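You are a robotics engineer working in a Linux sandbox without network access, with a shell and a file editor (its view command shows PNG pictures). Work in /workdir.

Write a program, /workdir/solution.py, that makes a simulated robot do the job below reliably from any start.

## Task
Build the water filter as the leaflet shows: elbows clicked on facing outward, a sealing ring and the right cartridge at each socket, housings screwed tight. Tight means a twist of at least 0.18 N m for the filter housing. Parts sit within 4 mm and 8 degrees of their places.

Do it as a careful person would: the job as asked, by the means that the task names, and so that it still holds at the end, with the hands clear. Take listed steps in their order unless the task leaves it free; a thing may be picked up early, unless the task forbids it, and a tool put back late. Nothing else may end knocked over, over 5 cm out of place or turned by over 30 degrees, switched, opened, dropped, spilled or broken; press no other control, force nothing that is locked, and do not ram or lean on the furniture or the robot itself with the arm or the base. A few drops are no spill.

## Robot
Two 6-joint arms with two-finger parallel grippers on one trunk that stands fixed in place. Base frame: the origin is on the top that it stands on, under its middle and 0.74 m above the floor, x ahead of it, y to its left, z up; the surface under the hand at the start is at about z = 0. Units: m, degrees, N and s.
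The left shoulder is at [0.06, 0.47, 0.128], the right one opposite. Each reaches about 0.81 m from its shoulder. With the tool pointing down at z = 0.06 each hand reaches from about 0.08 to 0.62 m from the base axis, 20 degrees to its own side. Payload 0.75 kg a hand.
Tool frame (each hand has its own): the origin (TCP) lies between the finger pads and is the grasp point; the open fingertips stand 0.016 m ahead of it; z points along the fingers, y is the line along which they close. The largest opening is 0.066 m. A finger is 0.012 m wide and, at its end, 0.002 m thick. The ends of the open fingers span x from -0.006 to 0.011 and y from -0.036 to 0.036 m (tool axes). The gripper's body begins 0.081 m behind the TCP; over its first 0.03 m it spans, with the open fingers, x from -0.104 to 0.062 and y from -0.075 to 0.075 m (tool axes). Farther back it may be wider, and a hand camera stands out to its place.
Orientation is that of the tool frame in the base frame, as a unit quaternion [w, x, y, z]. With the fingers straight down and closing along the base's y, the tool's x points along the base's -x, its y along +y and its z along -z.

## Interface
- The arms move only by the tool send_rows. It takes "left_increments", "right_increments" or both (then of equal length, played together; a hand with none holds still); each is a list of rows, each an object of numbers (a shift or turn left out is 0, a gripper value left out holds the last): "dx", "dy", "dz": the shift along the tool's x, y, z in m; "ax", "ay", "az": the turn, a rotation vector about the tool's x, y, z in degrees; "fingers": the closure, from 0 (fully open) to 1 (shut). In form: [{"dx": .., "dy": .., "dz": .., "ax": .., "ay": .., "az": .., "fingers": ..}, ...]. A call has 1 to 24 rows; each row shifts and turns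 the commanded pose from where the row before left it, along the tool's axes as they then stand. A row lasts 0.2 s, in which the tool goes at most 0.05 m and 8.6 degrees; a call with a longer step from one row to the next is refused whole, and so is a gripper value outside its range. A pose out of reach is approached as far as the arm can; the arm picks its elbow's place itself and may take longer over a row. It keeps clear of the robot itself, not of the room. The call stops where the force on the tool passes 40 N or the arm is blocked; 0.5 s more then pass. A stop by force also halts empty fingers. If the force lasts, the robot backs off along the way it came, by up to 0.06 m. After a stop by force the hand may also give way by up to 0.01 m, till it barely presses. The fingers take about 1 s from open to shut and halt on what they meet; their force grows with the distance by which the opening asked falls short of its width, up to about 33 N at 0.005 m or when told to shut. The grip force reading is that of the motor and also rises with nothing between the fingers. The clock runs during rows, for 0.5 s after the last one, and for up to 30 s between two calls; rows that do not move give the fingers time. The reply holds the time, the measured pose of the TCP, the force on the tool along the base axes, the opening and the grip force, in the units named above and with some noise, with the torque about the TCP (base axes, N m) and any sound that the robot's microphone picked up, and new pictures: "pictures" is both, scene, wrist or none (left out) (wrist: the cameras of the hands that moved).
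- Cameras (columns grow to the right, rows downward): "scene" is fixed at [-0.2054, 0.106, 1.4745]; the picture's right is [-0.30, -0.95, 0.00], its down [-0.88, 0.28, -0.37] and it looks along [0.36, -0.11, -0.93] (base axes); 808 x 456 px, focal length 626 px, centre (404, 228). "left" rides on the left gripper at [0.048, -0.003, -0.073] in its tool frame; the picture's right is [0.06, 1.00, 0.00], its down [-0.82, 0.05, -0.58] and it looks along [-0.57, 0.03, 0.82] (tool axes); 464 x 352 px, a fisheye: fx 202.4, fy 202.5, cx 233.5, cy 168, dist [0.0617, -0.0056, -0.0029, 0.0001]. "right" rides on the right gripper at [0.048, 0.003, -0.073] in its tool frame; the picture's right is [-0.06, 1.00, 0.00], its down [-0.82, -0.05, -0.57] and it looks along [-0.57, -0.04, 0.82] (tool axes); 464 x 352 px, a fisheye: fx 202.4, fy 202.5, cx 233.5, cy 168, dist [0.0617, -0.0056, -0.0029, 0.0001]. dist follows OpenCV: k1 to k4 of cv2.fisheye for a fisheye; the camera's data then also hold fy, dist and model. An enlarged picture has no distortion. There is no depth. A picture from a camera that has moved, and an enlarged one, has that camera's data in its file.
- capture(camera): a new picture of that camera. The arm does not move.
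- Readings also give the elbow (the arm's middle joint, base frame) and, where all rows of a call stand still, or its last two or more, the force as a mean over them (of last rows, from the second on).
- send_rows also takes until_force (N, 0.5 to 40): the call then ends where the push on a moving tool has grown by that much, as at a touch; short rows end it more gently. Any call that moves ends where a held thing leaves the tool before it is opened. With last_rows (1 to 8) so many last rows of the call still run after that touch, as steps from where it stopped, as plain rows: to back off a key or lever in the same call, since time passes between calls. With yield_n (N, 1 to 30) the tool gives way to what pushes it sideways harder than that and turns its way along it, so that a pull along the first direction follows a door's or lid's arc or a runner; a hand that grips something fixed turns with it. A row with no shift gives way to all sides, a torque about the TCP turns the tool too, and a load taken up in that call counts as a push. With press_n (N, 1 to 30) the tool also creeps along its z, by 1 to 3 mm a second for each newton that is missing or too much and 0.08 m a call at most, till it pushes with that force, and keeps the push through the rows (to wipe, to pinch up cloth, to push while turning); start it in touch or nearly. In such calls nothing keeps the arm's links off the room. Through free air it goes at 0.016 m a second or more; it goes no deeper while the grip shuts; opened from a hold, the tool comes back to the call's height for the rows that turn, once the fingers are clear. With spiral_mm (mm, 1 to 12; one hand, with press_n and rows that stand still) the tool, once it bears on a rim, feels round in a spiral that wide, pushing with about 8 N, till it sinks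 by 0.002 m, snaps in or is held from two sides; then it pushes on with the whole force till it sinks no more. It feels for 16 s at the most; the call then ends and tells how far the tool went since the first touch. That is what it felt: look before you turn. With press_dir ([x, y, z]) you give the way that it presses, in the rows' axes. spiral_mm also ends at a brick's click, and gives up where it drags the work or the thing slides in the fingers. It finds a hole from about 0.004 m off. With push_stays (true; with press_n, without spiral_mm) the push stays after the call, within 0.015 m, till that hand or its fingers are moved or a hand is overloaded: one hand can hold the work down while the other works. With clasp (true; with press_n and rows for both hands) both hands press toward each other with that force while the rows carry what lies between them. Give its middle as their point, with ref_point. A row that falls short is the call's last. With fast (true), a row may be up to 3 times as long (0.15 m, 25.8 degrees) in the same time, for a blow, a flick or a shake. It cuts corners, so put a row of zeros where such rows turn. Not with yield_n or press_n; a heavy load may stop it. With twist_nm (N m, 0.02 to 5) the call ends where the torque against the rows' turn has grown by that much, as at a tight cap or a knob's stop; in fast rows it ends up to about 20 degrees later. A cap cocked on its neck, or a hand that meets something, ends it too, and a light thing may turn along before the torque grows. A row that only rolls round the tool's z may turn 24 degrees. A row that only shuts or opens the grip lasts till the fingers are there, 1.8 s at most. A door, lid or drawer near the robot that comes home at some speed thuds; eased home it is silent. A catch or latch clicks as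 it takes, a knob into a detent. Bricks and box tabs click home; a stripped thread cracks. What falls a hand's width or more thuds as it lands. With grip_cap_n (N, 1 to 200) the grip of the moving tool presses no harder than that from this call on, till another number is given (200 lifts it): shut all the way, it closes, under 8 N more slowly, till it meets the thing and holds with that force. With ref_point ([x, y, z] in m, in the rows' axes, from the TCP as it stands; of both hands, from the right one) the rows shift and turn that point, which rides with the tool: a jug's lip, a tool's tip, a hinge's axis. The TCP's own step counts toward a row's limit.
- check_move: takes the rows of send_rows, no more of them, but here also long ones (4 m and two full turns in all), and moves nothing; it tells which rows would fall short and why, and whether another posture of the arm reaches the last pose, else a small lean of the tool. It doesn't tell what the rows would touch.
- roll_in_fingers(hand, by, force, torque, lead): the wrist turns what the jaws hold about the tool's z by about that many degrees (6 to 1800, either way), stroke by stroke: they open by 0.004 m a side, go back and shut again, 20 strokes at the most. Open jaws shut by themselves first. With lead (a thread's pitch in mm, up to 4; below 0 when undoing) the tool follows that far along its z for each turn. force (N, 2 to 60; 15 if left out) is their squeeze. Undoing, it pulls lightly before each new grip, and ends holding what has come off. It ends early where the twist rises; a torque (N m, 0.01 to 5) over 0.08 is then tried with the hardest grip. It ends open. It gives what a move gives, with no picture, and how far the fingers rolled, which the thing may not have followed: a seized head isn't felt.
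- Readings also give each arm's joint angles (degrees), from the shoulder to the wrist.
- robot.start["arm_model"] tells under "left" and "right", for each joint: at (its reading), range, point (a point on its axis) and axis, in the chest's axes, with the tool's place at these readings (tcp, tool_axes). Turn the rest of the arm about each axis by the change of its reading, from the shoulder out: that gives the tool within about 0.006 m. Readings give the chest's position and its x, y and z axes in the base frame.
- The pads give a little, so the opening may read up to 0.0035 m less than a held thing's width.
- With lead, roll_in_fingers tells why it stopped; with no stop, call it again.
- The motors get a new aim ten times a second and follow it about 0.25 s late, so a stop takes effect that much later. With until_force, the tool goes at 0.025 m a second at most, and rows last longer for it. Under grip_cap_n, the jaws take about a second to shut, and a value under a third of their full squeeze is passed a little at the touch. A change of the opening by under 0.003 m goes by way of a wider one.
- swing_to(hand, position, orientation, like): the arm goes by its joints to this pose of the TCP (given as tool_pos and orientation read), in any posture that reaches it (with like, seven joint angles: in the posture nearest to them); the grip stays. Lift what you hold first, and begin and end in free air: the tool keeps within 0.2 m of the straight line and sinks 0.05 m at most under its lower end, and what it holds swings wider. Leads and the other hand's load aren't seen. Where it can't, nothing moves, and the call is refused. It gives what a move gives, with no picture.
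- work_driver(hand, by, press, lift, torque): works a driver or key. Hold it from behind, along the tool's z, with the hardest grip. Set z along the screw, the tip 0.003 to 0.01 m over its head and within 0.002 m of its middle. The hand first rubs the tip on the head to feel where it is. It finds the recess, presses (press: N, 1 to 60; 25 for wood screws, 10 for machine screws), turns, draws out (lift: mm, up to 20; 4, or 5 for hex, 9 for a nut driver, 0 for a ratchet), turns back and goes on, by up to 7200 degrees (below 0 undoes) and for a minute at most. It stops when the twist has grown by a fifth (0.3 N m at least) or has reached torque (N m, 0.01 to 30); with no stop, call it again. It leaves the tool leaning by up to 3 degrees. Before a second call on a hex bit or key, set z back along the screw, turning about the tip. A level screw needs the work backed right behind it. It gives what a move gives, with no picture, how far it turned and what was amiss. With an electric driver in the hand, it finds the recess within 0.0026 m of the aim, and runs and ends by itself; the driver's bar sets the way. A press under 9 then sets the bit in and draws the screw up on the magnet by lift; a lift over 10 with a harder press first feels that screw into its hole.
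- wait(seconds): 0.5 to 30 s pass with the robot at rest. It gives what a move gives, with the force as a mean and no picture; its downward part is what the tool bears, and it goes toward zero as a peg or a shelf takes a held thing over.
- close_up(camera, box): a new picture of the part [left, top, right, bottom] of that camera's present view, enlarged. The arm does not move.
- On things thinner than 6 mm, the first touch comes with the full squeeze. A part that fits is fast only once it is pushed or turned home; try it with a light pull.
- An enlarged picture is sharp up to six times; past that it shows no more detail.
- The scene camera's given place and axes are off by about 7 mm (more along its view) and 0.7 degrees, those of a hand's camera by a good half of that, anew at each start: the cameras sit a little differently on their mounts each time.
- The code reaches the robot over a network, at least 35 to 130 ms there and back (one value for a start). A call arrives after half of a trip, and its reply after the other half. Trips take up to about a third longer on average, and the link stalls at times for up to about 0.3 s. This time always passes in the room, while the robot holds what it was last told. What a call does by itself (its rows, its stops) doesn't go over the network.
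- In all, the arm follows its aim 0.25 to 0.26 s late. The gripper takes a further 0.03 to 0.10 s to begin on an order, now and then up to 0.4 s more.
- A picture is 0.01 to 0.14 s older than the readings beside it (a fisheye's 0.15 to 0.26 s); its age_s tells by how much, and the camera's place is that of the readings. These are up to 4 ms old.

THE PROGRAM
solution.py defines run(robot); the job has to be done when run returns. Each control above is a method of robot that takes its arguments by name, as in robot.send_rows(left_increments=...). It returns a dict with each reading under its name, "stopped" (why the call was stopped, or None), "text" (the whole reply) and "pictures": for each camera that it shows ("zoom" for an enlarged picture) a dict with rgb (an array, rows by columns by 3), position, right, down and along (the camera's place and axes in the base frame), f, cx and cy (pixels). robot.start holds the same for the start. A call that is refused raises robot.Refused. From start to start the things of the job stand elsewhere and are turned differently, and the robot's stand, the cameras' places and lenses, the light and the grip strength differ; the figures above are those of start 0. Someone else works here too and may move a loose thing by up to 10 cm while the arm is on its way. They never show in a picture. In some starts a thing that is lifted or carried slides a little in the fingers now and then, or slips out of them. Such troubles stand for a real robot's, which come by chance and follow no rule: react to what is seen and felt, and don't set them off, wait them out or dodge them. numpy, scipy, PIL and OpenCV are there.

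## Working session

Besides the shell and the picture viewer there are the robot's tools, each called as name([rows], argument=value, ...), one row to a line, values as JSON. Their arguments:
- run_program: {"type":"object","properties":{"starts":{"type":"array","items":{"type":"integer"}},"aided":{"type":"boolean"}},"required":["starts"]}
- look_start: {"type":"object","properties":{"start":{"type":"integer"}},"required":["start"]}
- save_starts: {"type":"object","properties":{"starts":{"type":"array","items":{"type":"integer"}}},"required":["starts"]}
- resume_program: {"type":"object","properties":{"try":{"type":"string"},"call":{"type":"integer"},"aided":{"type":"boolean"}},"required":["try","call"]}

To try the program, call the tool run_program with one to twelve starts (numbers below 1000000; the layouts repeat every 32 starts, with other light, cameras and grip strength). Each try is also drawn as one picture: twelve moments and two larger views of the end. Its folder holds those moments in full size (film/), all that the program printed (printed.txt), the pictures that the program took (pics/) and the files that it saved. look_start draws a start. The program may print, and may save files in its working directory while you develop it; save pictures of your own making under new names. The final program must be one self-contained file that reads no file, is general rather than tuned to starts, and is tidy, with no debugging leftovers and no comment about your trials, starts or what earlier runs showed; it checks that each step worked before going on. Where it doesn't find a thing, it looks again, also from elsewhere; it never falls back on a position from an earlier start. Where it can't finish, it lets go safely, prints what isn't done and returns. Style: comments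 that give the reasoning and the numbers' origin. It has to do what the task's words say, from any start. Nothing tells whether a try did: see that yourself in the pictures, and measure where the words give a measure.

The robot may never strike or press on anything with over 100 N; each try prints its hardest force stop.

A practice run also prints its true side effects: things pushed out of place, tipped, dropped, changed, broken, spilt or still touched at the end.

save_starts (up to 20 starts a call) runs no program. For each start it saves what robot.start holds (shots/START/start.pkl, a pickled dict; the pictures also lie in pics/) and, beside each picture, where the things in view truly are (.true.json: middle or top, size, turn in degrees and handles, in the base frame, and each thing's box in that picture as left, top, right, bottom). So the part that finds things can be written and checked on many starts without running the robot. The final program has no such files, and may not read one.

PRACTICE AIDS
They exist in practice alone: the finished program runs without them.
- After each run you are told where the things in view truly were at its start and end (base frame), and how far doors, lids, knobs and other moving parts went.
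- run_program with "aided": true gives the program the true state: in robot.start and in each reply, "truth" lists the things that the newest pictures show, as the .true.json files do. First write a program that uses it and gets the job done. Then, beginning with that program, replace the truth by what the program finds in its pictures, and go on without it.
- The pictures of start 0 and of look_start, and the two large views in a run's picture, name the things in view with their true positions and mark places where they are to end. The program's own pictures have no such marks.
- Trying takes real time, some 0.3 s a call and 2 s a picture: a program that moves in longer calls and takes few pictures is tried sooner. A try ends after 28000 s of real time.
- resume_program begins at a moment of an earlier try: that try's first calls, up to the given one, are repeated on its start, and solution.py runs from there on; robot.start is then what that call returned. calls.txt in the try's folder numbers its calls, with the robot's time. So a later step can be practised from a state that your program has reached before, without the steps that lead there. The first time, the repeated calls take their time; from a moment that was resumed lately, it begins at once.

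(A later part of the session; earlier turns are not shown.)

```bash
cd /workdir; cat src/80_handle*
```

```text
# ---------------------------------------------------------------------------
# Looking closely at parts, picking them up and putting them down.
# ---------------------------------------------------------------------------


class Handling:
    def __init__(self, bench):
        self.bench, self.planner = bench, Planner(bench)
        # The tool pose of the latest taking or putting.
        self.aim = np.eye(4)

    # -- Looking.

    def close_view(self, arm, part, T, margin):
        return arm.look_closely(apply(T, part.skin()), margin).behind(self.bench.screens([part]))

    def see(self, arm, part, shift):
        """Fits a resting part anew, within about shift of where it was; whether it is there."""
        view = self.close_view(arm, part, part.pose, 0.006 + 2 * shift)
        loose = spread_about(part.pose, spread((shift, shift, 0.003), (2, 2, 4)), pose(part.middle))
        found = fit_near(view, part.outline, part.pose, part.unspun(loose))
        if found.support > part.seen:
            part.pose = found.pose
        return found.support > part.seen

    def see_held(self, arm):
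        """Fits the held part's pose in the hand; whether it was found."""
        part, tool = arm.holding, arm.tool
        for margin, swings in ((0.01, [0]), (0.04, [0, -15, 15, -30, 30, -50, 50])):
            view, fits = self.close_view(arm, part, tool @ arm.in_hand, margin), []
            for swing in swings:
                # The fingers fix it across their faces, but it may slide along them, swing, and roll between them.
                T = tool @ pose(axes=ry(swing)) @ arm.in_hand
                loose = spread_about(T, spread((0.004, 0.001, 0.004), (1.5, 6, 2)), tool) + spread(0, (0, 0, 8))
                fits.append(fit_near(view, part.outline, T, part.unspun(loose)))
            found = max(fits, key=lambda each: each.support)
            if found.support > part.seen:
                arm.in_hand = inv(tool) @ found.pose
                return True
        return False

    def lookouts(self, part):
        """Takes a hand to one side of a part after another, each unlike those before, and yields its arm."""
        bench, seen_from = self.bench, []
        for arm in sorted(bench.arms, key=lambda arm: np.linalg.norm(part.middle - arm.shoulder)):
            near = 0.13 + 0.6 * part.height
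            poses = bench.viewpoints(arm, part.middle, (near, near + 0.05, near + 0.11), (-15, 0, 15, 30, 45),
                                     range(-90, 91, 30), (0, 90, -90))
            eyes = (poses @ arm.nominal_mount)[:, :3, 3] - part.middle
            lines = part.middle + np.linspace(0.1, 1, 30)[:, None, None] * eyes
            open_view = np.min([block.distance(lines).min(0) for block in bench.screens([part])], 0) > 0.005
            merit = np.where(open_view, -2 * np.linalg.norm(eyes, axis=1), -np.inf)
            while np.isfinite(merit).any():
                k = np.argmax(merit + np.min([np.linalg.norm(unit(eyes) - side, axis=1) for side in seen_from] or [0], 0))
                merit[k] = -np.inf
                bench.rest(bench.other(arm))
                if bench.visit(arm, poses[k]):
                    seen_from.append(unit(eyes[k]))
                    yield arm

    def inspect(self, part):
        """Settles which way round a part lies, which the wide pictures leave in doubt."""
        views = [self.close_view(arm, part, part.pose, 0.022) for arm in itertools.islice(self.lookouts(part), 3)]
        if not views:
            raise Trouble(f"the {part.name} cannot be looked at")
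        found = orientation(views, part)
        if found.support < part.seen:
            raise Trouble(f"the {part.name} is not where it was")
        part.pose = shifted(found.pose, part.middle - apply(found.pose, part.centroid))

    def check_surroundings(self, arm, target, tool):
        """From well back, sees exactly where a part and the tall things round it stand."""
        bench = self.bench
        bench.rest(bench.other(arm))
        poses = np.array([backed(tool, back) for back in (0.16, 0.13, 0.1)])
        poses = poses[bench.space(arm).clearance_at(poses) > 0.01]
        if not len(poses) or not bench.visit(arm, poses[0]):
            return
        view = bench.look_by_landmark(arm, target.middle)
        for part, _ in bench.placed():
            is_near = part.height > 0.05 and np.linalg.norm(part.middle - target.middle) < 0.25
            if part.seat is None and (part is target or is_near):
                T = part.grounded()
                loose = spread_about(T, spread((0.004, 0.004, 0.0005), (0.5, 0.5, 2)), pose(part.middle))
                found = fit_near(view.behind(bench.screens([part])), part.outline, T, part.unspun(loose))
                if found.visible > 0.6 * len(part.outline(apply(inv(T), view.eye)).arrays()[0]):
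                    if found.support < 0.5:
                        raise Trouble(f"the {part.name} has been moved")
                    if found.support > 0.75:
                        part.pose = found.pose

    def choose_move(self, part, seat):
        """The next move toward the seat, as planned after a look from where the hand will come."""
        move = self.planner.plan(part, seat)
        if move.arm is not None:
            before = part.pose = part.grounded()
            self.check_surroundings(move.arm, part, move.rest @ move.grip)
            if gap(before, part.pose)[0] > 0.001:
                move = self.planner.plan(part, seat)
        if move.arm is None:
            raise Trouble(f"no way was found to bring the {part.name} to its place")
        return move

    # -- Taking and leaving.

    def move_in(self, arm, tool, speed=0.05):
        """Goes straight to a pose close to things, and does not push on if something is in the way."""
        if arm.glide(tool, speed) or gap(arm.tool, tool)[0] > 0.007:
            raise Trouble(f"the {arm.side} hand met something")
        arm.settle(tool, across=0.0012, height=0.0015, tries=3)

    def reach(self, arm, part, grip_pose):
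        """Brings the open fingers round a part, looking at it twice on the way in."""
        bench = self.bench
        bench.rest(bench.other(arm))
        arm.set_opening(part.opening)
        self.aim = part.pose @ grip_pose
        bench.travel(arm, backed(self.aim, STAND_OFF))
        arm.retreat = arm.tool
        for shift, back in ((0.005, 0.025), (0.002, 0)):
            if not self.see(arm, part, shift):
                raise Trouble(f"the {part.name} is not where it was")
            self.move_in(arm, backed(part.pose @ grip_pose, back))

    def squeeze(self, arm, part, grip_pose):
        arm.set_opening(0)
        # The pads give by up to 3.5 mm, and a housing's tube is as much thinner than its collar.
        if not -0.009 < arm.width - part.span(grip_pose) < 0.004:
            raise Trouble(f"the fingers closed to {arm.width:.3f} m on the {part.name}")

    def pick(self, part, move):
        arm, part.pose = move.arm, move.rest
        self.reach(arm, part, move.grip)
        tool = arm.tool
        self.squeeze(arm, part, move.grip)
        in_hand = inv(tool) @ part.pose
        # Closing draws the part to the middle between the fingers.
        across = apply(in_hand, np.vstack(part.solids()))[:, 1]
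        arm.holding, arm.in_hand = part, shifted(in_hand, -Y * (across.min() + across.max()) / 2)
        arm.retreat = shifted(tool, move.lift * Z)
        arm.glide(arm.retreat, 0.06)
        if not self.see_held(arm):
            arm.glide(tool, 0.04)
            self.let_go(arm)
            raise Trouble(f"the {part.name} was not seen in the hand")
        arm.retreat = None

    def withdraw(self, arm, opening):
        """Opens the fingers and draws them straight back."""
        arm.set_opening(opening)
        start, arm.retreat = arm.tool, None
        for back in (0.02, STAND_OFF):
            arm.glide(backed(start, back), 0.06)

    def let_go(self, arm):
        part = arm.holding
        part.pose = arm.load
        arm.holding = None
        self.withdraw(arm, part.opening)

    def set_down(self, arm, stages):
        """Stands or lays the held part on the table, in whichever of these poses suits the hand best."""
        part = arm.holding
        for height in (LIFT, 0.015):
            goal = self.planner.best_pose(arm, stages, LIFT)
            self.aim = goal @ inv(arm.in_hand)
            self.bench.travel(arm, shifted(self.aim, height * Z))
            self.see_held(arm)
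            stages = [goal]
        arm.retreat = arm.tool
        self.move_in(arm, shifted(goal, (part.drop + 0.003) * Z) @ inv(arm.in_hand), 0.03)
        arm.press(2, 6)
        self.let_go(arm)
        part.pose = shifted(goal, (part.pose - goal)[:3, 3] * [1, 1, 0])
        if not self.see(arm, part, 0.005):
            raise Trouble(f"the {part.name} did not stay as it was set down")

    def lay_down(self, arm):
        """Lowers the held part onto whatever is below it: the last resort, where it cannot be set down properly."""
        lowest = apply(arm.load, arm.holding.skin())[:, 2].min()
        arm.glide(shifted(arm.tool, -lowest * Z), 0.04, until_force=6)
        self.let_go(arm)

    def free_hand(self, arm):
        """After a mishap: draws the hand back, and puts down what it holds."""
        if arm.holding is None:
            arm.set_opening(OPEN if arm.retreat is None else arm.width + 0.014)
        if arm.retreat is not None:
            retreat, arm.retreat = arm.retreat, None
            arm.glide(retreat, 0.05)
        if arm.holding is not None:
            self.set_down(arm, self.planner.stages(arm.holding, False) + self.planner.stages(arm.holding, True))
        arm.set_opening(OPEN)
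```

```bash
cd /workdir; cat src/85_fit* src/90_job*
```

```text
# ---------------------------------------------------------------------------
# Fitting parts to the base, and screwing the housings tight.
# ---------------------------------------------------------------------------

# A housing sinks two turns of its 4 mm thread. The task asks for 0.18 N m; friction adds up to
# 0.14 N m to the wrist's reading, and from about 0.6 N m on the loose base turns along.
PITCH, THREAD, TIGHT = 0.004, 0.008, 0.37


class Fitting(Handling):
    def find_base(self, arm):
        """The base's pose as the hand sees it now, or None. It may have been nudged."""
        bench, picture = self.bench, arm.picture()
        for shift, degrees in ((0.0005, 0.2), (0.005, 3)):
            base = bench.sight(arm, arm.view(picture), bench.base, shift, degrees)
            if base is not None:
                return base
        return None

    def base_from_here(self, arm):
        """The base's pose as seen from here, which cancels the calibration's error, or else as it is known."""
        base = self.find_base(arm) if self.bench.base_in_sight(arm, [arm.tool])[0] > 1 else None
        return self.bench.base.pose if base is None else base

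    def seek_base(self, arm, near):
        """Makes sure of the base from higher up, in a posture as like the given tool pose as may be."""
        bench = self.bench
        views = bench.viewpoints(arm, bench.base.pose[:3, 3], (0.3, 0.36), (0, 15, 30, 45), (-25, 0, 25), range(-90, 91, 45))
        poses = np.array([shifted(near, 0.06 * Z), *views])
        poses = poses[bench.space(arm).clearance_at(poses) > 0.01]
        unlike = np.linalg.norm(arm.joints_for(poses) - arm.joints_for(near), axis=1)
        unlike += 500 * ramp(-bench.base_in_sight(arm, poses), -1.5, -1)
        for tool in poses[np.argsort(unlike)[:12:3]]:
            if bench.visit(arm, tool) and self.find_base(arm) is not None:
                return
        raise Trouble("the base is not where it was")

    def hover(self, arm, seat):
        """Brings the held part over its seat. Gives the seat as turned to suit the hand."""
        bench, part = self.bench, arm.holding
        for go in (self.seek_base, bench.travel):
            goal = self.planner.best_pose(arm, [bench.base.pose @ seat], part.clears + HEADROOM - part.drop)
            seat, self.aim = inv(bench.base.pose) @ goal, goal @ inv(arm.in_hand)
            go(arm, shifted(goal, (part.clears + HEADROOM) * Z) @ inv(arm.in_hand))
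            if not self.see_held(arm):
                raise Trouble(f"the {part.name} was not seen in the hand")
        return seat

    def lower(self, arm, goal, height, step):
        """Takes the held part to a height over its goal in steps, each of which corrects the last.

        Tells whether it got there rather than coming to bear on something."""
        above = arm.load[2, 3] - goal[2, 3]
        for _ in range(int(abs(above - height) / step) + 5):
            level = max(height, above - step)
            arm.glide(shifted(goal, level * Z) @ inv(arm.in_hand), 0.04)
            above = arm.load[2, 3] - goal[2, 3]
            # In free air the upward force reads within 4 N of zero.
            if abs(above - height) < 0.0015 or (above - level > step / 4 and arm.reading("contact_force")[2] > 6):
                break
        return above < height + 0.004

    def has_entered(self, arm, goal):
        self.see_held(arm)
        return arm.load[2, 3] - goal[2, 3] < arm.holding.entry - 0.0025

    def insert(self, arm, seat):
        """Puts the held part onto its stem, socket or spigot. Gives the seat as turned to suit the hand."""
        part = arm.holding
        seat = self.hover(arm, seat)
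        base, arm.retreat = self.base_from_here(arm), arm.tool
        self.bench.link.sounds.clear()
        # If it catches on the rim and cannot feel its way in, the aim is tried a millimetre to each side.
        for aside in np.vstack([np.zeros(3), circle(0.001, n=4)]):
            if not self.lower(arm, base @ seat, part.entry + 0.007, 0.012):
                raise Trouble(f"something is in the way of the {part.name}")
            base = self.base_from_here(arm)
            self.see_held(arm)
            goal = shifted(base @ seat, aside)
            arm.settle(shifted(goal, (part.entry + 0.003) * Z) @ inv(arm.in_hand), arm.in_hand[:3, 3], 0.0006, 0.0015)
            self.lower(arm, goal, part.entry - 0.005, 0.003)
            if self.has_entered(arm, goal):
                break
            if part.push:
                arm.press(max(part.push, 8), 4, spiral_mm=3)
                if self.has_entered(arm, goal):
                    break
        else:
            raise Trouble(f"the {part.name} does not go onto its place")
        # The guide has centred it by now, better than any picture could.
        self.push_home(arm, shifted(goal, (arm.load - goal)[:3, 3] * [1, 1, 0]))
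        self.let_go(arm)
        return seat

    def push_home(self, arm, goal):
        part, sounds = arm.holding, self.bench.link.sounds
        if part.kind != "elbow":
            self.lower(arm, goal, part.drop + 0.001, 0.005)
            if part.push:
                arm.press(part.push, 5)
            return
        for more in (0, 4, 8):
            if sounds[-1:] != ["snap"]:
                arm.press(part.push + more, 10)
        if sounds[-1:] != ["snap"]:
            raise Trouble(f"the {part.name} did not click")

    def is_seated(self, part, seat, arm=None):
        """Looks at a part on the base: from where the arm has just left it, and from two more sides if in doubt."""
        part.pose = self.bench.base.pose @ seat
        for arm in itertools.islice(itertools.chain([arm] if arm else [], self.lookouts(part)), 3):
            part.pose = goal = self.base_from_here(arm) @ seat
            if self.see(arm, part, 0.003):
                miss = (part.pose - goal)[:3, 3]
                degrees = angle(part.pose[:3, 2], Z) if len(part.spins) > 1 else gap(goal, part.pose)[1]
                # The task allows 4 mm and 8 degrees. A part can only be this low where its guide centres it.
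                if np.hypot(*miss[:2]) < 0.006 and miss[2] < 0.0035 and degrees < 6:
                    return True
        return False

    # -- Screwing.

    def stroke(self, housing):
        """The arm, and the grips on the cap that make the longest clockwise stroke with the least lean.

        The far socket may be out of reach of an upright hand. A leaning one goes round the housing's axis."""
        bench, azimuths, options = self.bench, np.arange(360, -360, -10), []
        place = pose(housing.pose[:3, 3])
        for arm, lean in itertools.product(bench.arms, (0, 7, -7, 14, -14, 21, -21)):
            grips = np.array([pose(0.114 * Z, leaning(azimuth, lean)) for azimuth in azimuths])
            q, space = arm.joints_for(place @ grips), Space(arm, bench.blocks([housing]), OPEN)
            # A nearly straight arm is too stiff along itself to give way to the housing.
            good = (space.clearance(q) > 0.004) & (q[:, 2] > 32)
            starts = space.clearance_at(backed(place @ grips, STAND_OFF)) > 0.004
            good[1:] &= np.abs(np.diff(q, axis=0)).max(1) < 25
            for first in np.flatnonzero(starts[:36]):
                count = np.cumprod(good[first:first + 19]).sum()
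                if count > 6:
                    merit = count - abs(lean) - np.abs(q[first:first + count, 5]).max() / 100 + q[first, 2] / 100
                    options.append((merit, arm, grips[first:first + count]))
        if not options:
            raise Trouble("no hand can turn the housing")
        _, arm, grips = max(options, key=lambda option: option[0])
        return arm, inv(housing.pose) @ place @ grips

    def twist(self, arm):
        """The torque against a clockwise turn. Only the last joint bears it, and that has little friction."""
        return -arm.reading("moment") @ arm.read_pose[:3, 2]

    def tighten(self, arm, centre):
        """Turns on in small steps, each of which adds 0.15 N m at the thread's end; whether the housing is tight."""
        twists = [self.twist(arm)]
        while len(twists) < 5 or (twists[-1] > 0.15 and len(twists) < 16):
            # A twist that is high and stays so has the base turning along.
            if twists[-1] > TIGHT or sum(twist > TIGHT - 0.08 for twist in twists) > 3:
                return True
            arm.glide(pose(centre, rz(-1.5)) @ pose(-centre) @ arm.tool)
            twists.append(self.twist(arm))
        return False

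    def turn_on(self, arm, path, centre):
        """Follows a stroke to its end or until the housing is tight; whether it is."""
        while len(path):
            stopped = arm.follow(path, 0.08, twist_nm=0.15)
            if stopped and "torque" not in stopped:
                raise Trouble(f"the {arm.side} hand met something")
            if (stopped or self.twist(arm) > 0.15) and self.tighten(arm, centre):
                return True
            # It was the joints' friction that stopped it.
            path = path[np.abs(path - arm.joints).max(1).argmin() + 1:] if stopped else []
        return False

    def screw(self, housing):
        """Turns a housing that rests on its thread until it is tight. Gives the arm that did it."""
        housing.pose = self.bench.base.pose @ housing.seat
        arm, grips = self.stroke(housing)
        self.reach(arm, housing, grips[0])
        place = pose(housing.pose[:3, 3], aligning(housing.pose[:3, 2], Z) @ housing.pose[:3, :3])
        sinking, lowest = PITCH / 36 * np.arange(len(grips)), (self.bench.base.pose @ housing.seat)[2, 3] - THREAD
        for _ in range(int(1.5 * THREAD / sinking[-1]) + 1):
            self.move_in(arm, place @ grips[0])
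            self.squeeze(arm, housing, grips[0])
            # Aiming a millimetre deeper keeps the housing on its thread.
            path = arm.joints_for([shifted(place @ T, -(0.001 + sunk) * Z) for T, sunk in zip(grips, sinking)])
            if self.turn_on(arm, path[1:], place[:3, 3]):
                self.withdraw(arm, OPEN)
                return arm
            arm.set_opening(OPEN)
            place[2, 3] = max(place[2, 3] - sinking[-1], lowest)
            arm.follow(arm.joints_for(place @ grips[::-1]))
        raise Trouble("the housing does not get tight")
# ---------------------------------------------------------------------------
# The job, in the leaflet's order.
# ---------------------------------------------------------------------------

ATTEMPTS = 5
# A picture that shows nothing of what is sought may also end in a fit that cannot be solved.
SETBACKS = (Trouble, ArithmeticError, LookupError, ValueError)


class Job:
    def __init__(self, robot):
        self.bench = Bench(robot)
        self.hands = Fitting(self.bench)
        self.tight = []

    def steps(self):
        """(the parts of which one is needed, its seat on the base) for each step."""
        bench = self.bench
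        # The blue elbow goes on IN and the green one on OUT, each with its spout away from the other.
        steps = [([elbow], pose((*stem, elbow.level), rz(yaw))) for elbow, stem, yaw in zip(bench.elbows, STEMS, (180, 0))]
        for parts in (bench.rings, bench.cartridges, bench.housings):
            seats = [pose((*socket, parts[0].level)) for socket in SOCKETS]
            # The farthest socket comes first, so that the hand need not reach over what it has fitted.
            for k in np.argsort([-apply(bench.base.pose, seat[:3, 3])[0] for seat in seats]):
                steps.append(([parts[k]] if parts is bench.cartridges else parts, seats[k]))
        return steps

    def prepare(self):
        bench = self.bench
        for arm in bench.arms:
            bench.rest(arm)
        for arm in bench.arms:
            bench.calibrate(arm)
            bench.rest(arm)
        bench.survey()

    def recover(self):
        self.hands.planner.shunned.append(self.hands.aim)
        for arm in self.bench.arms:
            self.hands.free_hand(arm)
        self.bench.survey()

    def fit(self, parts, seat):
        """Brings whichever of the loose parts is easiest to handle to the seat."""
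        hands, goal = self.hands, self.bench.base.pose @ seat
        loose = [part for part in parts if part.pose is not None and part.seat is None]
        if not loose:
            raise Trouble(f"no {parts[0].name} was found")
        # After a mishap one may lie on the seat, in the way of the others or even as it should.
        there = [part for part in loose if np.linalg.norm(part.middle - apply(goal, part.centroid)) < 0.03]
        part = min(there or loose, key=lambda part: hands.planner.plan(part, seat, direct_only=True).cost)
        if there and part.kind != "elbow":
            lies = part.pose
            if hands.is_seated(part, seat):
                part.seat = seat
                return
            part.pose = lies
        if part.is_in_doubt:
            hands.inspect(part)
        for _ in range(4):
            move = hands.choose_move(part, seat)
            hands.pick(part, move)
            if move.stage is None:
                return self.confirm(part, hands.insert(move.arm, seat), move.arm)
            hands.set_down(move.arm, [move.stage])
        raise Trouble(f"the {part.name} gets no nearer to its place")

    def confirm(self, part, seat, arm):
        if not self.hands.is_seated(part, seat, arm):
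            if part.kind != "elbow":
                raise Trouble(f"the {part.name} does not sit right")
            # It has clicked, and pulling it off again would lift the base.
            print(f"The {part.name} has clicked on, but does not look right.")
        part.seat = seat

    def screw(self, housing):
        arm = self.hands.screw(housing)
        self.confirm(housing, shifted(housing.seat, -THREAD * Z), arm)
        self.tight.append(housing)

    def fitted(self, parts, seat):
        """The one of the parts that has been fitted there, or None."""
        return next((part for part in parts if part.seat is not None and gap(part.seat, seat)[0] < 0.02), None)

    def is_done(self, parts, seat):
        part = self.fitted(parts, seat)
        return part is not None and (part.kind != "housing" or part in self.tight)

    def do(self, parts, seat):
        if self.fitted(parts, seat) is None:
            self.fit(parts, seat)
        if not self.is_done(parts, seat):
            self.screw(self.fitted(parts, seat))

    def persist(self, step, *arguments):
        """Tries a step until it works, with the hands cleared and the table looked over anew in between."""
        for attempt in range(ATTEMPTS):
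            try:
                if attempt and step != self.prepare:
                    self.recover()
                return step(*arguments)
            except SETBACKS as setback:
                print(f"Setback: {setback}.")
        raise Trouble(f"{ATTEMPTS} attempts at a step have failed")

    def build(self):
        self.persist(self.prepare)
        for parts, seat in self.steps():
            self.persist(self.do, parts, seat)

    def finish(self):
        for arm in self.bench.arms:
            try:
                try:
                    self.hands.free_hand(arm)
                finally:
                    if arm.holding is not None:
                        self.hands.lay_down(arm)
                    self.bench.rest(arm)
            except SETBACKS as setback:
                print(f"The {arm.side} hand could not be cleared: {setback}.")
        undone = [parts[0].name for parts, seat in self.steps() if not self.is_done(parts, seat)]
        print(f"Not done: {', '.join(undone)}." if undone else "The filter is built.")


def run(robot):
    job = Job(robot)
    try:
        job.build()
    except Trouble as trouble:
        print(f"Giving up: {trouble}.")
    finally:
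        job.finish()
```

```bash
cd /workdir; cat src/75_plan* src/50_room*
```

```text
# ---------------------------------------------------------------------------
# Choosing arm and grip, and where to stand a part in between.
# ---------------------------------------------------------------------------

# The hand comes to a part, and leaves it, along the fingers from this far back.
STAND_OFF = 0.055
# A part is lifted this far before it is carried, which takes it off any peg or stem.
LIFT = 0.04
# And it clears what is on the base by this much before it is lowered.
HEADROOM = 0.012


def usable(part, grips):
    """The grips that keep the body of the hand off the part."""
    blocks = blocks_at(np.eye(4), part.cylinders())
    return np.array([T for T in grips
                     if all((block.distance(apply(T, HAND_BALLS[:, :3])) > HAND_BALLS[:, 3]).all() for block in blocks)])


class Move:
    """Taking a part at rest with a grip, to set it down at stage or, if that is None, to fit it."""

    def __init__(self, cost, arm=None, rest=None, grip_pose=None, lift=LIFT, stage=None):
        self.cost, self.arm, self.rest, self.grip, self.lift, self.stage = cost, arm, rest, grip_pose, lift, stage


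class Planner:
    # Taking and putting each have a merit of 2 at best, so that a perfect move costs 1.5.
    MOVE_COST = 5.5

    def __init__(self, bench):
        self.bench = bench
        # Tool poses at which something went wrong.
        self.shunned = []

    def merits(self, arm, part, rests, grips, lift, least_gap):
        """How well each grip (columns) suits the part at each resting pose (rows); -inf where it won't do.

        The hand must get there and away with open fingers, close them, and be able to rise by lift."""
        tools = (rests[:, None] @ grips).reshape(-1, 4, 4)
        closed = finger_balls(2 * part.radius)
        space = Space(arm, self.bench.blocks([part]), part.opening, closed[closed[:, 2] > -0.005])
        lean = np.degrees(np.arccos(np.clip(-tools[:, 2, 2], -1, 1)))
        slant = np.degrees(np.arcsin(np.clip(tools[:, 2, 1], -1, 1)))
        # The tool's x points up where the camera is above the hand; below it, it sees more of the work.
        merit = -(lean / 50) ** 2 - (slant / 18) ** 2 - np.clip(tools[:, 2, 0], 0, 1)
        for T in self.shunned:
            alike = (np.abs(tools[:, :3, 1] @ T[:3, 1]) > 0.97) & (tools[:, :3, 2] @ T[:3, 2] > 0.93)
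            merit -= 2 * (alike & (np.linalg.norm(tools[:, :3, 3] - T[:3, 3], axis=1) < 0.015))
        alive = np.flatnonzero((lean < 85) & (np.abs(slant) < 38))
        worst, home = np.full(len(tools), np.inf), arm.joints_for(tools)
        for back, up in ((0, 0), (0, lift), (STAND_OFF, 0), (0.02, 0), (0, lift / 2)):
            q = arm.joints_for(pose((0, 0, up)) @ backed(tools[alive], back))
            gaps = np.where(np.abs(q - home[alive]).max(1) < 60, space.clearance(q), -1)
            slack = np.minimum(q - LOWEST, HIGHEST - q).min(1)
            # Gaps are known to about 2 mm, so one that is smaller may be none.
            ease = np.minimum(gaps / 0.012, 1) + np.minimum(gaps / 0.002 - 1, 0) + np.minimum(slack / 15, 1)
            worst[alive] = np.minimum(worst[alive], ease)
            alive = alive[gaps > least_gap]
        result = np.full(len(tools), -np.inf)
        result[alive] = merit[alive] + worst[alive]
        return result.reshape(len(rests), len(grips))

    def table(self, part, T, grips, lift=LIFT, least_gap=0.0002):
        """Merits by arm, by likeness of the pose, and by grip."""
        return np.array([self.merits(arm, part, part.likenesses(T), grips, lift, least_gap) for arm in self.bench.arms])

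    def free_spots(self, part, room, count):
        """Places on the bare table with this much room round them, spread out and near the part's way."""
        bench = self.bench
        places = grid((0.08, 0.62, 19), (-0.55, 0.45, 34), (0.006, 0.006, 1))
        free = np.min([block.distance(places + z * Z) for block in bench.blocks([part]) for z in (0, 0.06)], 0)
        reach = np.min([np.abs(np.linalg.norm(places - arm.shoulder, axis=1) - 0.4) for arm in bench.arms], 0)
        detour = segment_distance(places, part.middle, bench.base.pose[:3, 3])
        merit, spots = np.where(free > room, np.minimum(free - room, 0.07) - 0.3 * reach - 0.1 * detour, -np.inf), []
        while len(spots) < count and merit.max() > -np.inf:
            spots.append(places[merit.argmax()] * [1, 1, 0])
            merit[np.linalg.norm(places - spots[-1], axis=1) < 0.09] = -np.inf
        return spots

    def stages(self, part, lying):
        """Poses in which the part may be set down on the table."""
        if lying:
            attitudes = [rz(yaw) @ tipped for yaw in range(0, 360, 45) for tipped in part.lying]
            spots = self.free_spots(part, part.height / 2 + 0.035, 3)
        else:
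            attitudes = [rz(yaw) for yaw in (range(0, 360, 45) if len(part.spins) == 1 else [0])]
            spots = self.free_spots(part, part.radius + 0.03, 8 if len(attitudes) == 1 else 4)
        return [shifted(part.resting(axes), spot) for spot in spots for axes in attitudes]

    def fitting_merits(self, part, seat, grips):
        """The merits at the seat. A tall part's foot only shows if the camera is well off its axis."""
        cameras = grips @ self.bench.arms[0].nominal_mount[:, 3]
        blind = 3 * ramp(-np.hypot(cameras[:, 0], cameras[:, 1]), -0.045, -0.025) * (part.height > 0.05)
        goal = shifted(self.bench.base.pose @ seat, part.drop * Z)
        return self.table(part, goal, grips, part.clears + HEADROOM) - blind

    def plan(self, part, seat, direct_only=False):
        """The first move of the cheapest way to get the part to its seat; with poorer grips if there is none."""
        move = self.plan_with(usable(part, part.grips()), part, seat, 0.0002, direct_only)
        for least_gap in (0.0002, -0.003):
            if move.arm is None and not direct_only:
                move = self.plan_with(usable(part, part.grips() + part.makeshift_grips()), part, seat, least_gap, False)
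        return move

    def plan_with(self, grips, part, seat, least_gap, direct_only):
        start = part.grounded()
        is_over_seat = np.linalg.norm(part.middle - apply(self.bench.base.pose @ seat, part.centroid)) < 0.04
        lift = max(LIFT, (part.clears + HEADROOM) * is_over_seat)
        # Coming down off the middle lets one finger into a narrow gap beside the part.
        asides = [pose(y * Y) for y in (0, 0.003, -0.003)]
        taking = np.array([self.table(part, start, grips @ aside, lift, least_gap) - 0.4 * (k > 0)
                           for k, aside in enumerate(asides)])
        if taking.max() == -np.inf:
            return Move(np.inf)
        stages, tables = [None, None], [taking.max((0, 2)), self.fitting_merits(part, seat, grips).max(1)]
        # More ways of setting it down are tried only while the best way so far is a poor one.
        for lying, good_enough in ((None, 3.7), (False, 8), (True, 0)):
            if lying is not None:
                more = self.stages(part, lying)
                stages += more
                tables += [self.table(part, shifted(T, part.drop * Z), grips).max(1) for T in more]
            flat = np.array(tables).reshape(len(tables), -1)
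            costs = self.MOVE_COST - np.array([(row + flat).max(1) for row in flat])
            path = shortest_path(costs)
            cost = np.inf if path is None else costs[path[:-1], path[1:]].sum()
            if direct_only or cost < good_enough:
                break
        if path is None:
            return Move(cost)
        k, g = np.unravel_index((tables[0] + tables[path[1]]).argmax(), tables[0].shape)
        aside, likeness = np.unravel_index(taking[:, k, :, g].argmax(), taking[:, k, :, g].shape)
        rest = part.likenesses(start)[likeness]
        return Move(cost, self.bench.arms[k], rest, grips[g] @ asides[aside], lift, stages[path[1]])

    def best_pose(self, arm, goals, lift):
        """Among poses for the held part and their likenesses, the one that suits the hand best."""
        part, poses = arm.holding, np.vstack([arm.holding.likenesses(T) for T in goals])
        # The grip is never quite the one that was planned, which the hand's model has some room for.
        merits = self.merits(arm, part, pose(part.drop * Z) @ poses, inv(arm.in_hand)[None], lift, -0.004)[:, 0]
        if merits.max() == -np.inf:
            raise Trouble(f"the {part.name} sits badly in the hand")
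        return poses[merits.argmax()]
# ---------------------------------------------------------------------------
# What is in the way, and paths round it.
# ---------------------------------------------------------------------------

# The table top that the robot is bolted to; walls rise from its far and right edges.
TABLE_X, TABLE_Y = (-0.05, 0.74), (-0.645, 0.55)
# No part is taller than a housing on a board or on its socket.
TALLEST = 0.17
# Kept from all things on the way: the soft arm cuts corners by about half of it.
MARGIN = 0.02


def balls(points, radius):
    return np.c_[points, np.broadcast_to(radius, len(points))]


# The hand behind its fingers as balls (x, y, z, radius) in the tool frame, each with some
# 6 mm to spare: the rail, the fisheye, the bracket opposite it, and the wrist.
HAND_BALLS = np.vstack([
    balls(grid((-0.024, 0.012, 3), (-0.064, 0.064, 8), (-0.09, -0.09, 1)), 0.021),
    balls(grid((0.03, 0.051, 2), (0, 0, 1), (-0.079, -0.079, 1)), 0.02),
    balls(grid((-0.098, -0.098, 1), (-0.014, 0.014, 3), (-0.11, -0.098, 2)), 0.021),
    balls(grid((-0.075, -0.05, 2), (-0.012, 0.012, 2), (-0.118, -0.118, 1)), 0.025),
    balls(grid((-0.005, -0.005, 1), (0, 0, 1), (-0.2, -0.125, 4)), 0.046)])


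def finger_balls(width):
    """The fingers, which have next to nothing to spare at their tips and more farther back."""
    rows = []
    for z, x_low, x_high, inner, outer, radius in (
            (0.0155, 0.0, 0.0075, 0.001, 0.001, 0.001), (0.008, -0.002, 0.009, 0.0015, 0.003, 0.0015),
            (0.0, -0.004, 0.01, 0.0025, 0.006, 0.0025), (-0.01, -0.006, 0.011, 0.004, 0.009, 0.004),
            (-0.022, -0.01, 0.014, 0.006, 0.014, 0.006), (-0.04, -0.02, 0.021, 0.009, 0.022, 0.009),
            (-0.06, -0.016, 0.018, 0.013, 0.02, 0.012)):
        y = width / 2 + np.array([inner, outer])
        rows.append(balls(box(np.linspace(x_low, x_high, 3), np.r_[y, -y], (z,)), radius))
    return np.vstack(rows)


class Block:
    """A box, or with one half size less a cylinder about z, centred on its pose."""

    def __init__(self, T, *half):
        self.into, self.centre, self.half = inv(T), T[:3, 3], np.array(half)
        self.reach = np.linalg.norm(half)

    def distance(self, points):
        p = apply(self.into, points)
        if len(self.half) == 2:
            p = np.stack([np.hypot(p[..., 0], p[..., 1]), p[..., 2]], -1)
        beyond = np.abs(p) - self.half
        return np.linalg.norm(np.maximum(beyond, 0), axis=-1) + np.minimum(beyond.max(-1), 0)


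def rod(a, b, radius):
    return Block(pose((a + b) / 2, frame(b - a)), radius, np.linalg.norm(b - a) / 2 + radius / 2)


def blocks_at(T, cylinders):
    return [Block(T @ middle, radius, half) for middle, radius, half in cylinders]


def base_blocks(T):
    blocks = [Block(T @ pose((0, 0, SLAB[2] / 2)), *SLAB / 2)]
    blocks += [Block(T @ pose((*c, SOCKET_TOP / 2)), SOCKET_RADIUS, SOCKET_TOP / 2) for c in SOCKETS]
    return blocks + [Block(T @ pose((*c, STEM_TOP / 2)), STEM_RADIUS, STEM_TOP / 2) for c in STEMS]


def leaflet_block(T):
    lean = frame(LEAFLET_TOP)
    middle = LEAFLET_TOP / 2 + 0.045 * lean[:, 1]
    return Block(T @ pose(middle, lean), LEAFLET_HALF_WIDTH + 0.005, 0.05, np.linalg.norm(LEAFLET_TOP) / 2 + 0.005)


def segment_distance(points, a, b):
    along = b - a
    share = np.clip(((points - a) * along).sum(-1, keepdims=True) / (along * along).sum(-1, keepdims=True), 0, 1)
    return np.linalg.norm(points - a - share * along, axis=-1)


class Space:
    """The room as one arm meets it, with its fingers at a given opening and perhaps more that rides on the hand."""

    def __init__(self, arm, blocks, width, *more_balls):
        self.arm, self.blocks = arm, blocks
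        self.balls = np.vstack([finger_balls(width), HAND_BALLS, *more_balls])

    def clearance(self, q):
        """Least gap to anything, for each set of joint angles (n, 6); -1 outside the joints' ranges."""
        q = np.atleast_2d(q)
        result, valid = np.full(len(q), -1.0), np.flatnonzero(in_range(q))
        for first in range(0, len(valid), 200):
            some = valid[first:first + 200]
            result[some] = self._clearance(q[some])
        return result

    def _clearance(self, q):
        shoulder = self.arm.origin
        elbow, wrist, tool, _ = links(q, shoulder)
        hand = np.einsum("nij,kj->nki", tool[:, :3, :3], self.balls[:, :3]) + tool[:, None, :3, 3]
        limb = elbow[:, None] + np.linspace(0, 1, 7)[:, None] * (wrist - elbow)[:, None]
        points = np.concatenate([hand, limb], 1)
        radii = np.r_[self.balls[:, 3], 0.075, 0.07, 0.05, 0.05, 0.05, 0.05, 0.05]
        walls = np.minimum(TABLE_X[1] - points[..., 0], points[..., 1] - TABLE_Y[0])
        least = (np.minimum(points[..., 2], walls - 0.01) - radii).min(1)
        for block in self.blocks:
            near = np.linalg.norm(points - block.centre, axis=-1) - radii < block.reach + 0.04
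            which, ball = np.nonzero(near)
            np.minimum.at(least, which, block.distance(points[near]) - radii[ball])
        # The hand against its own arm; the balls next to the wrist belong there.
        far = np.linalg.norm(self.balls[:, :3] + HAND * Z, axis=1) > 0.085
        for a, b, radius in ((shoulder, elbow[:, None], 0.05), (elbow[:, None], wrist[:, None], 0.026),
                             (shoulder * [1, 1, 0], shoulder * [1, 1, 0.3], 0.11)):
            own = segment_distance(hand[:, far], a, b) - radius - self.balls[far, 3]
            least = np.minimum(least, own.min(1) + 0.01)
        return np.minimum(least, 0.04)

    def clearance_at(self, tools):
        return self.clearance(self.arm.joints_for(tools))

    def passable(self, a, b):
        """Whether the straight joint path keeps the margin, bar what its two ends themselves lack."""
        path = np.linspace(a, b, 2 + int(np.abs(b - a).max() / 1.5))
        gaps = self._clearance(path)
        way = np.r_[0, np.cumsum(np.linalg.norm(np.diff(links(path, self.arm.origin)[2][:, :3, 3], axis=0), axis=1))]
        needed = np.minimum(MARGIN, np.minimum(gaps[0] + 0.15 * way, gaps[-1] + 0.15 * (way[-1] - way)) - 0.002)
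        return bool(np.all(gaps >= needed))

    def ways_out(self, q):
        """Free postures with the hand raised or drawn back from this one."""
        tool = links(q, self.arm.origin)[2]
        inward = unit((self.arm.origin - tool[:3, 3]) * [1, 1, 0])
        moves = [up * Z + back * inward for up in (0.03, 0.07, 0.12, 0.18, 0.25) for back in (0, 0.05, 0.12)]
        raised = self.arm.joints_for([shifted(tool, move) for move in moves] + [backed(tool, 0.04), backed(tool, 0.09)])
        # Tipping the whole arm back at the shoulder raises the hand in any posture.
        tipped = [q - [0, a, b, 0, -c, 0] for a, b, c in ((12, 0, 6), (25, 0, 15), (35, -10, 20), (25, 20, 35))]
        options = np.vstack([raised, np.clip(tipped, LOWEST, HIGHEST)])
        return options[(self.clearance(options) > MARGIN) & (np.abs(options - q).max(1) < 100)]

    def route(self, goal):
        """Corners of the shortest free joint path to the goal, by way of raised postures where need be."""
        ends = np.array([self.arm.joints, goal])
        high = np.array([[share * ends[0, 0] + (1 - share) * ends[1, 0], shoulder, 75, 0, wrist, end[5]]
                         for share in (0, 0.5, 1) for shoulder, wrist in ((-30, 115), (-10, 80)) for end in ends])
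        stops = np.vstack([ends, self.ways_out(ends[0]), self.ways_out(ends[1]), high[self.clearance(high) > MARGIN]])
        # Joints count by how far they move the hand; each corner costs a little as well.
        lengths = np.linalg.norm((stops[:, None] - stops) * [1, 1, 0.7, 0.3, 0.4, 0.2], axis=-1) + 3
        if self.arm.holding is None:
            # Things may have been moved since they were seen, so an empty hand would rather cross above them all.
            places = links(stops, self.arm.origin)[2][:, :3, 3]
            low = np.maximum(TALLEST + 0.04 - places[:, 2], 0)
            lengths += 1500 * (low[:, None] + low) * np.linalg.norm((places[:, None] - places)[..., :2], axis=-1)
        checked = set()
        while True:
            path = shortest_path(lengths)
            if path is None:
                raise NoWay(f"the {self.arm.side} arm finds no free path")
            for leg in zip(path, path[1:]):
                if leg not in checked and not self.passable(*stops[list(leg)]):
                    lengths[leg] = np.inf
                    break
                checked.add(leg)
            else:
                return stops[path[1:]]


def shortest_path(lengths):
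    """The stops of the shortest way from stop 0 to stop 1, or None."""
    _, before = dijkstra(lengths, indices=0, return_predecessors=True)
    path = [1]
    while before[path[0]] >= 0:
        path.insert(0, int(before[path[0]]))
    return path if path[0] == 0 else None
```

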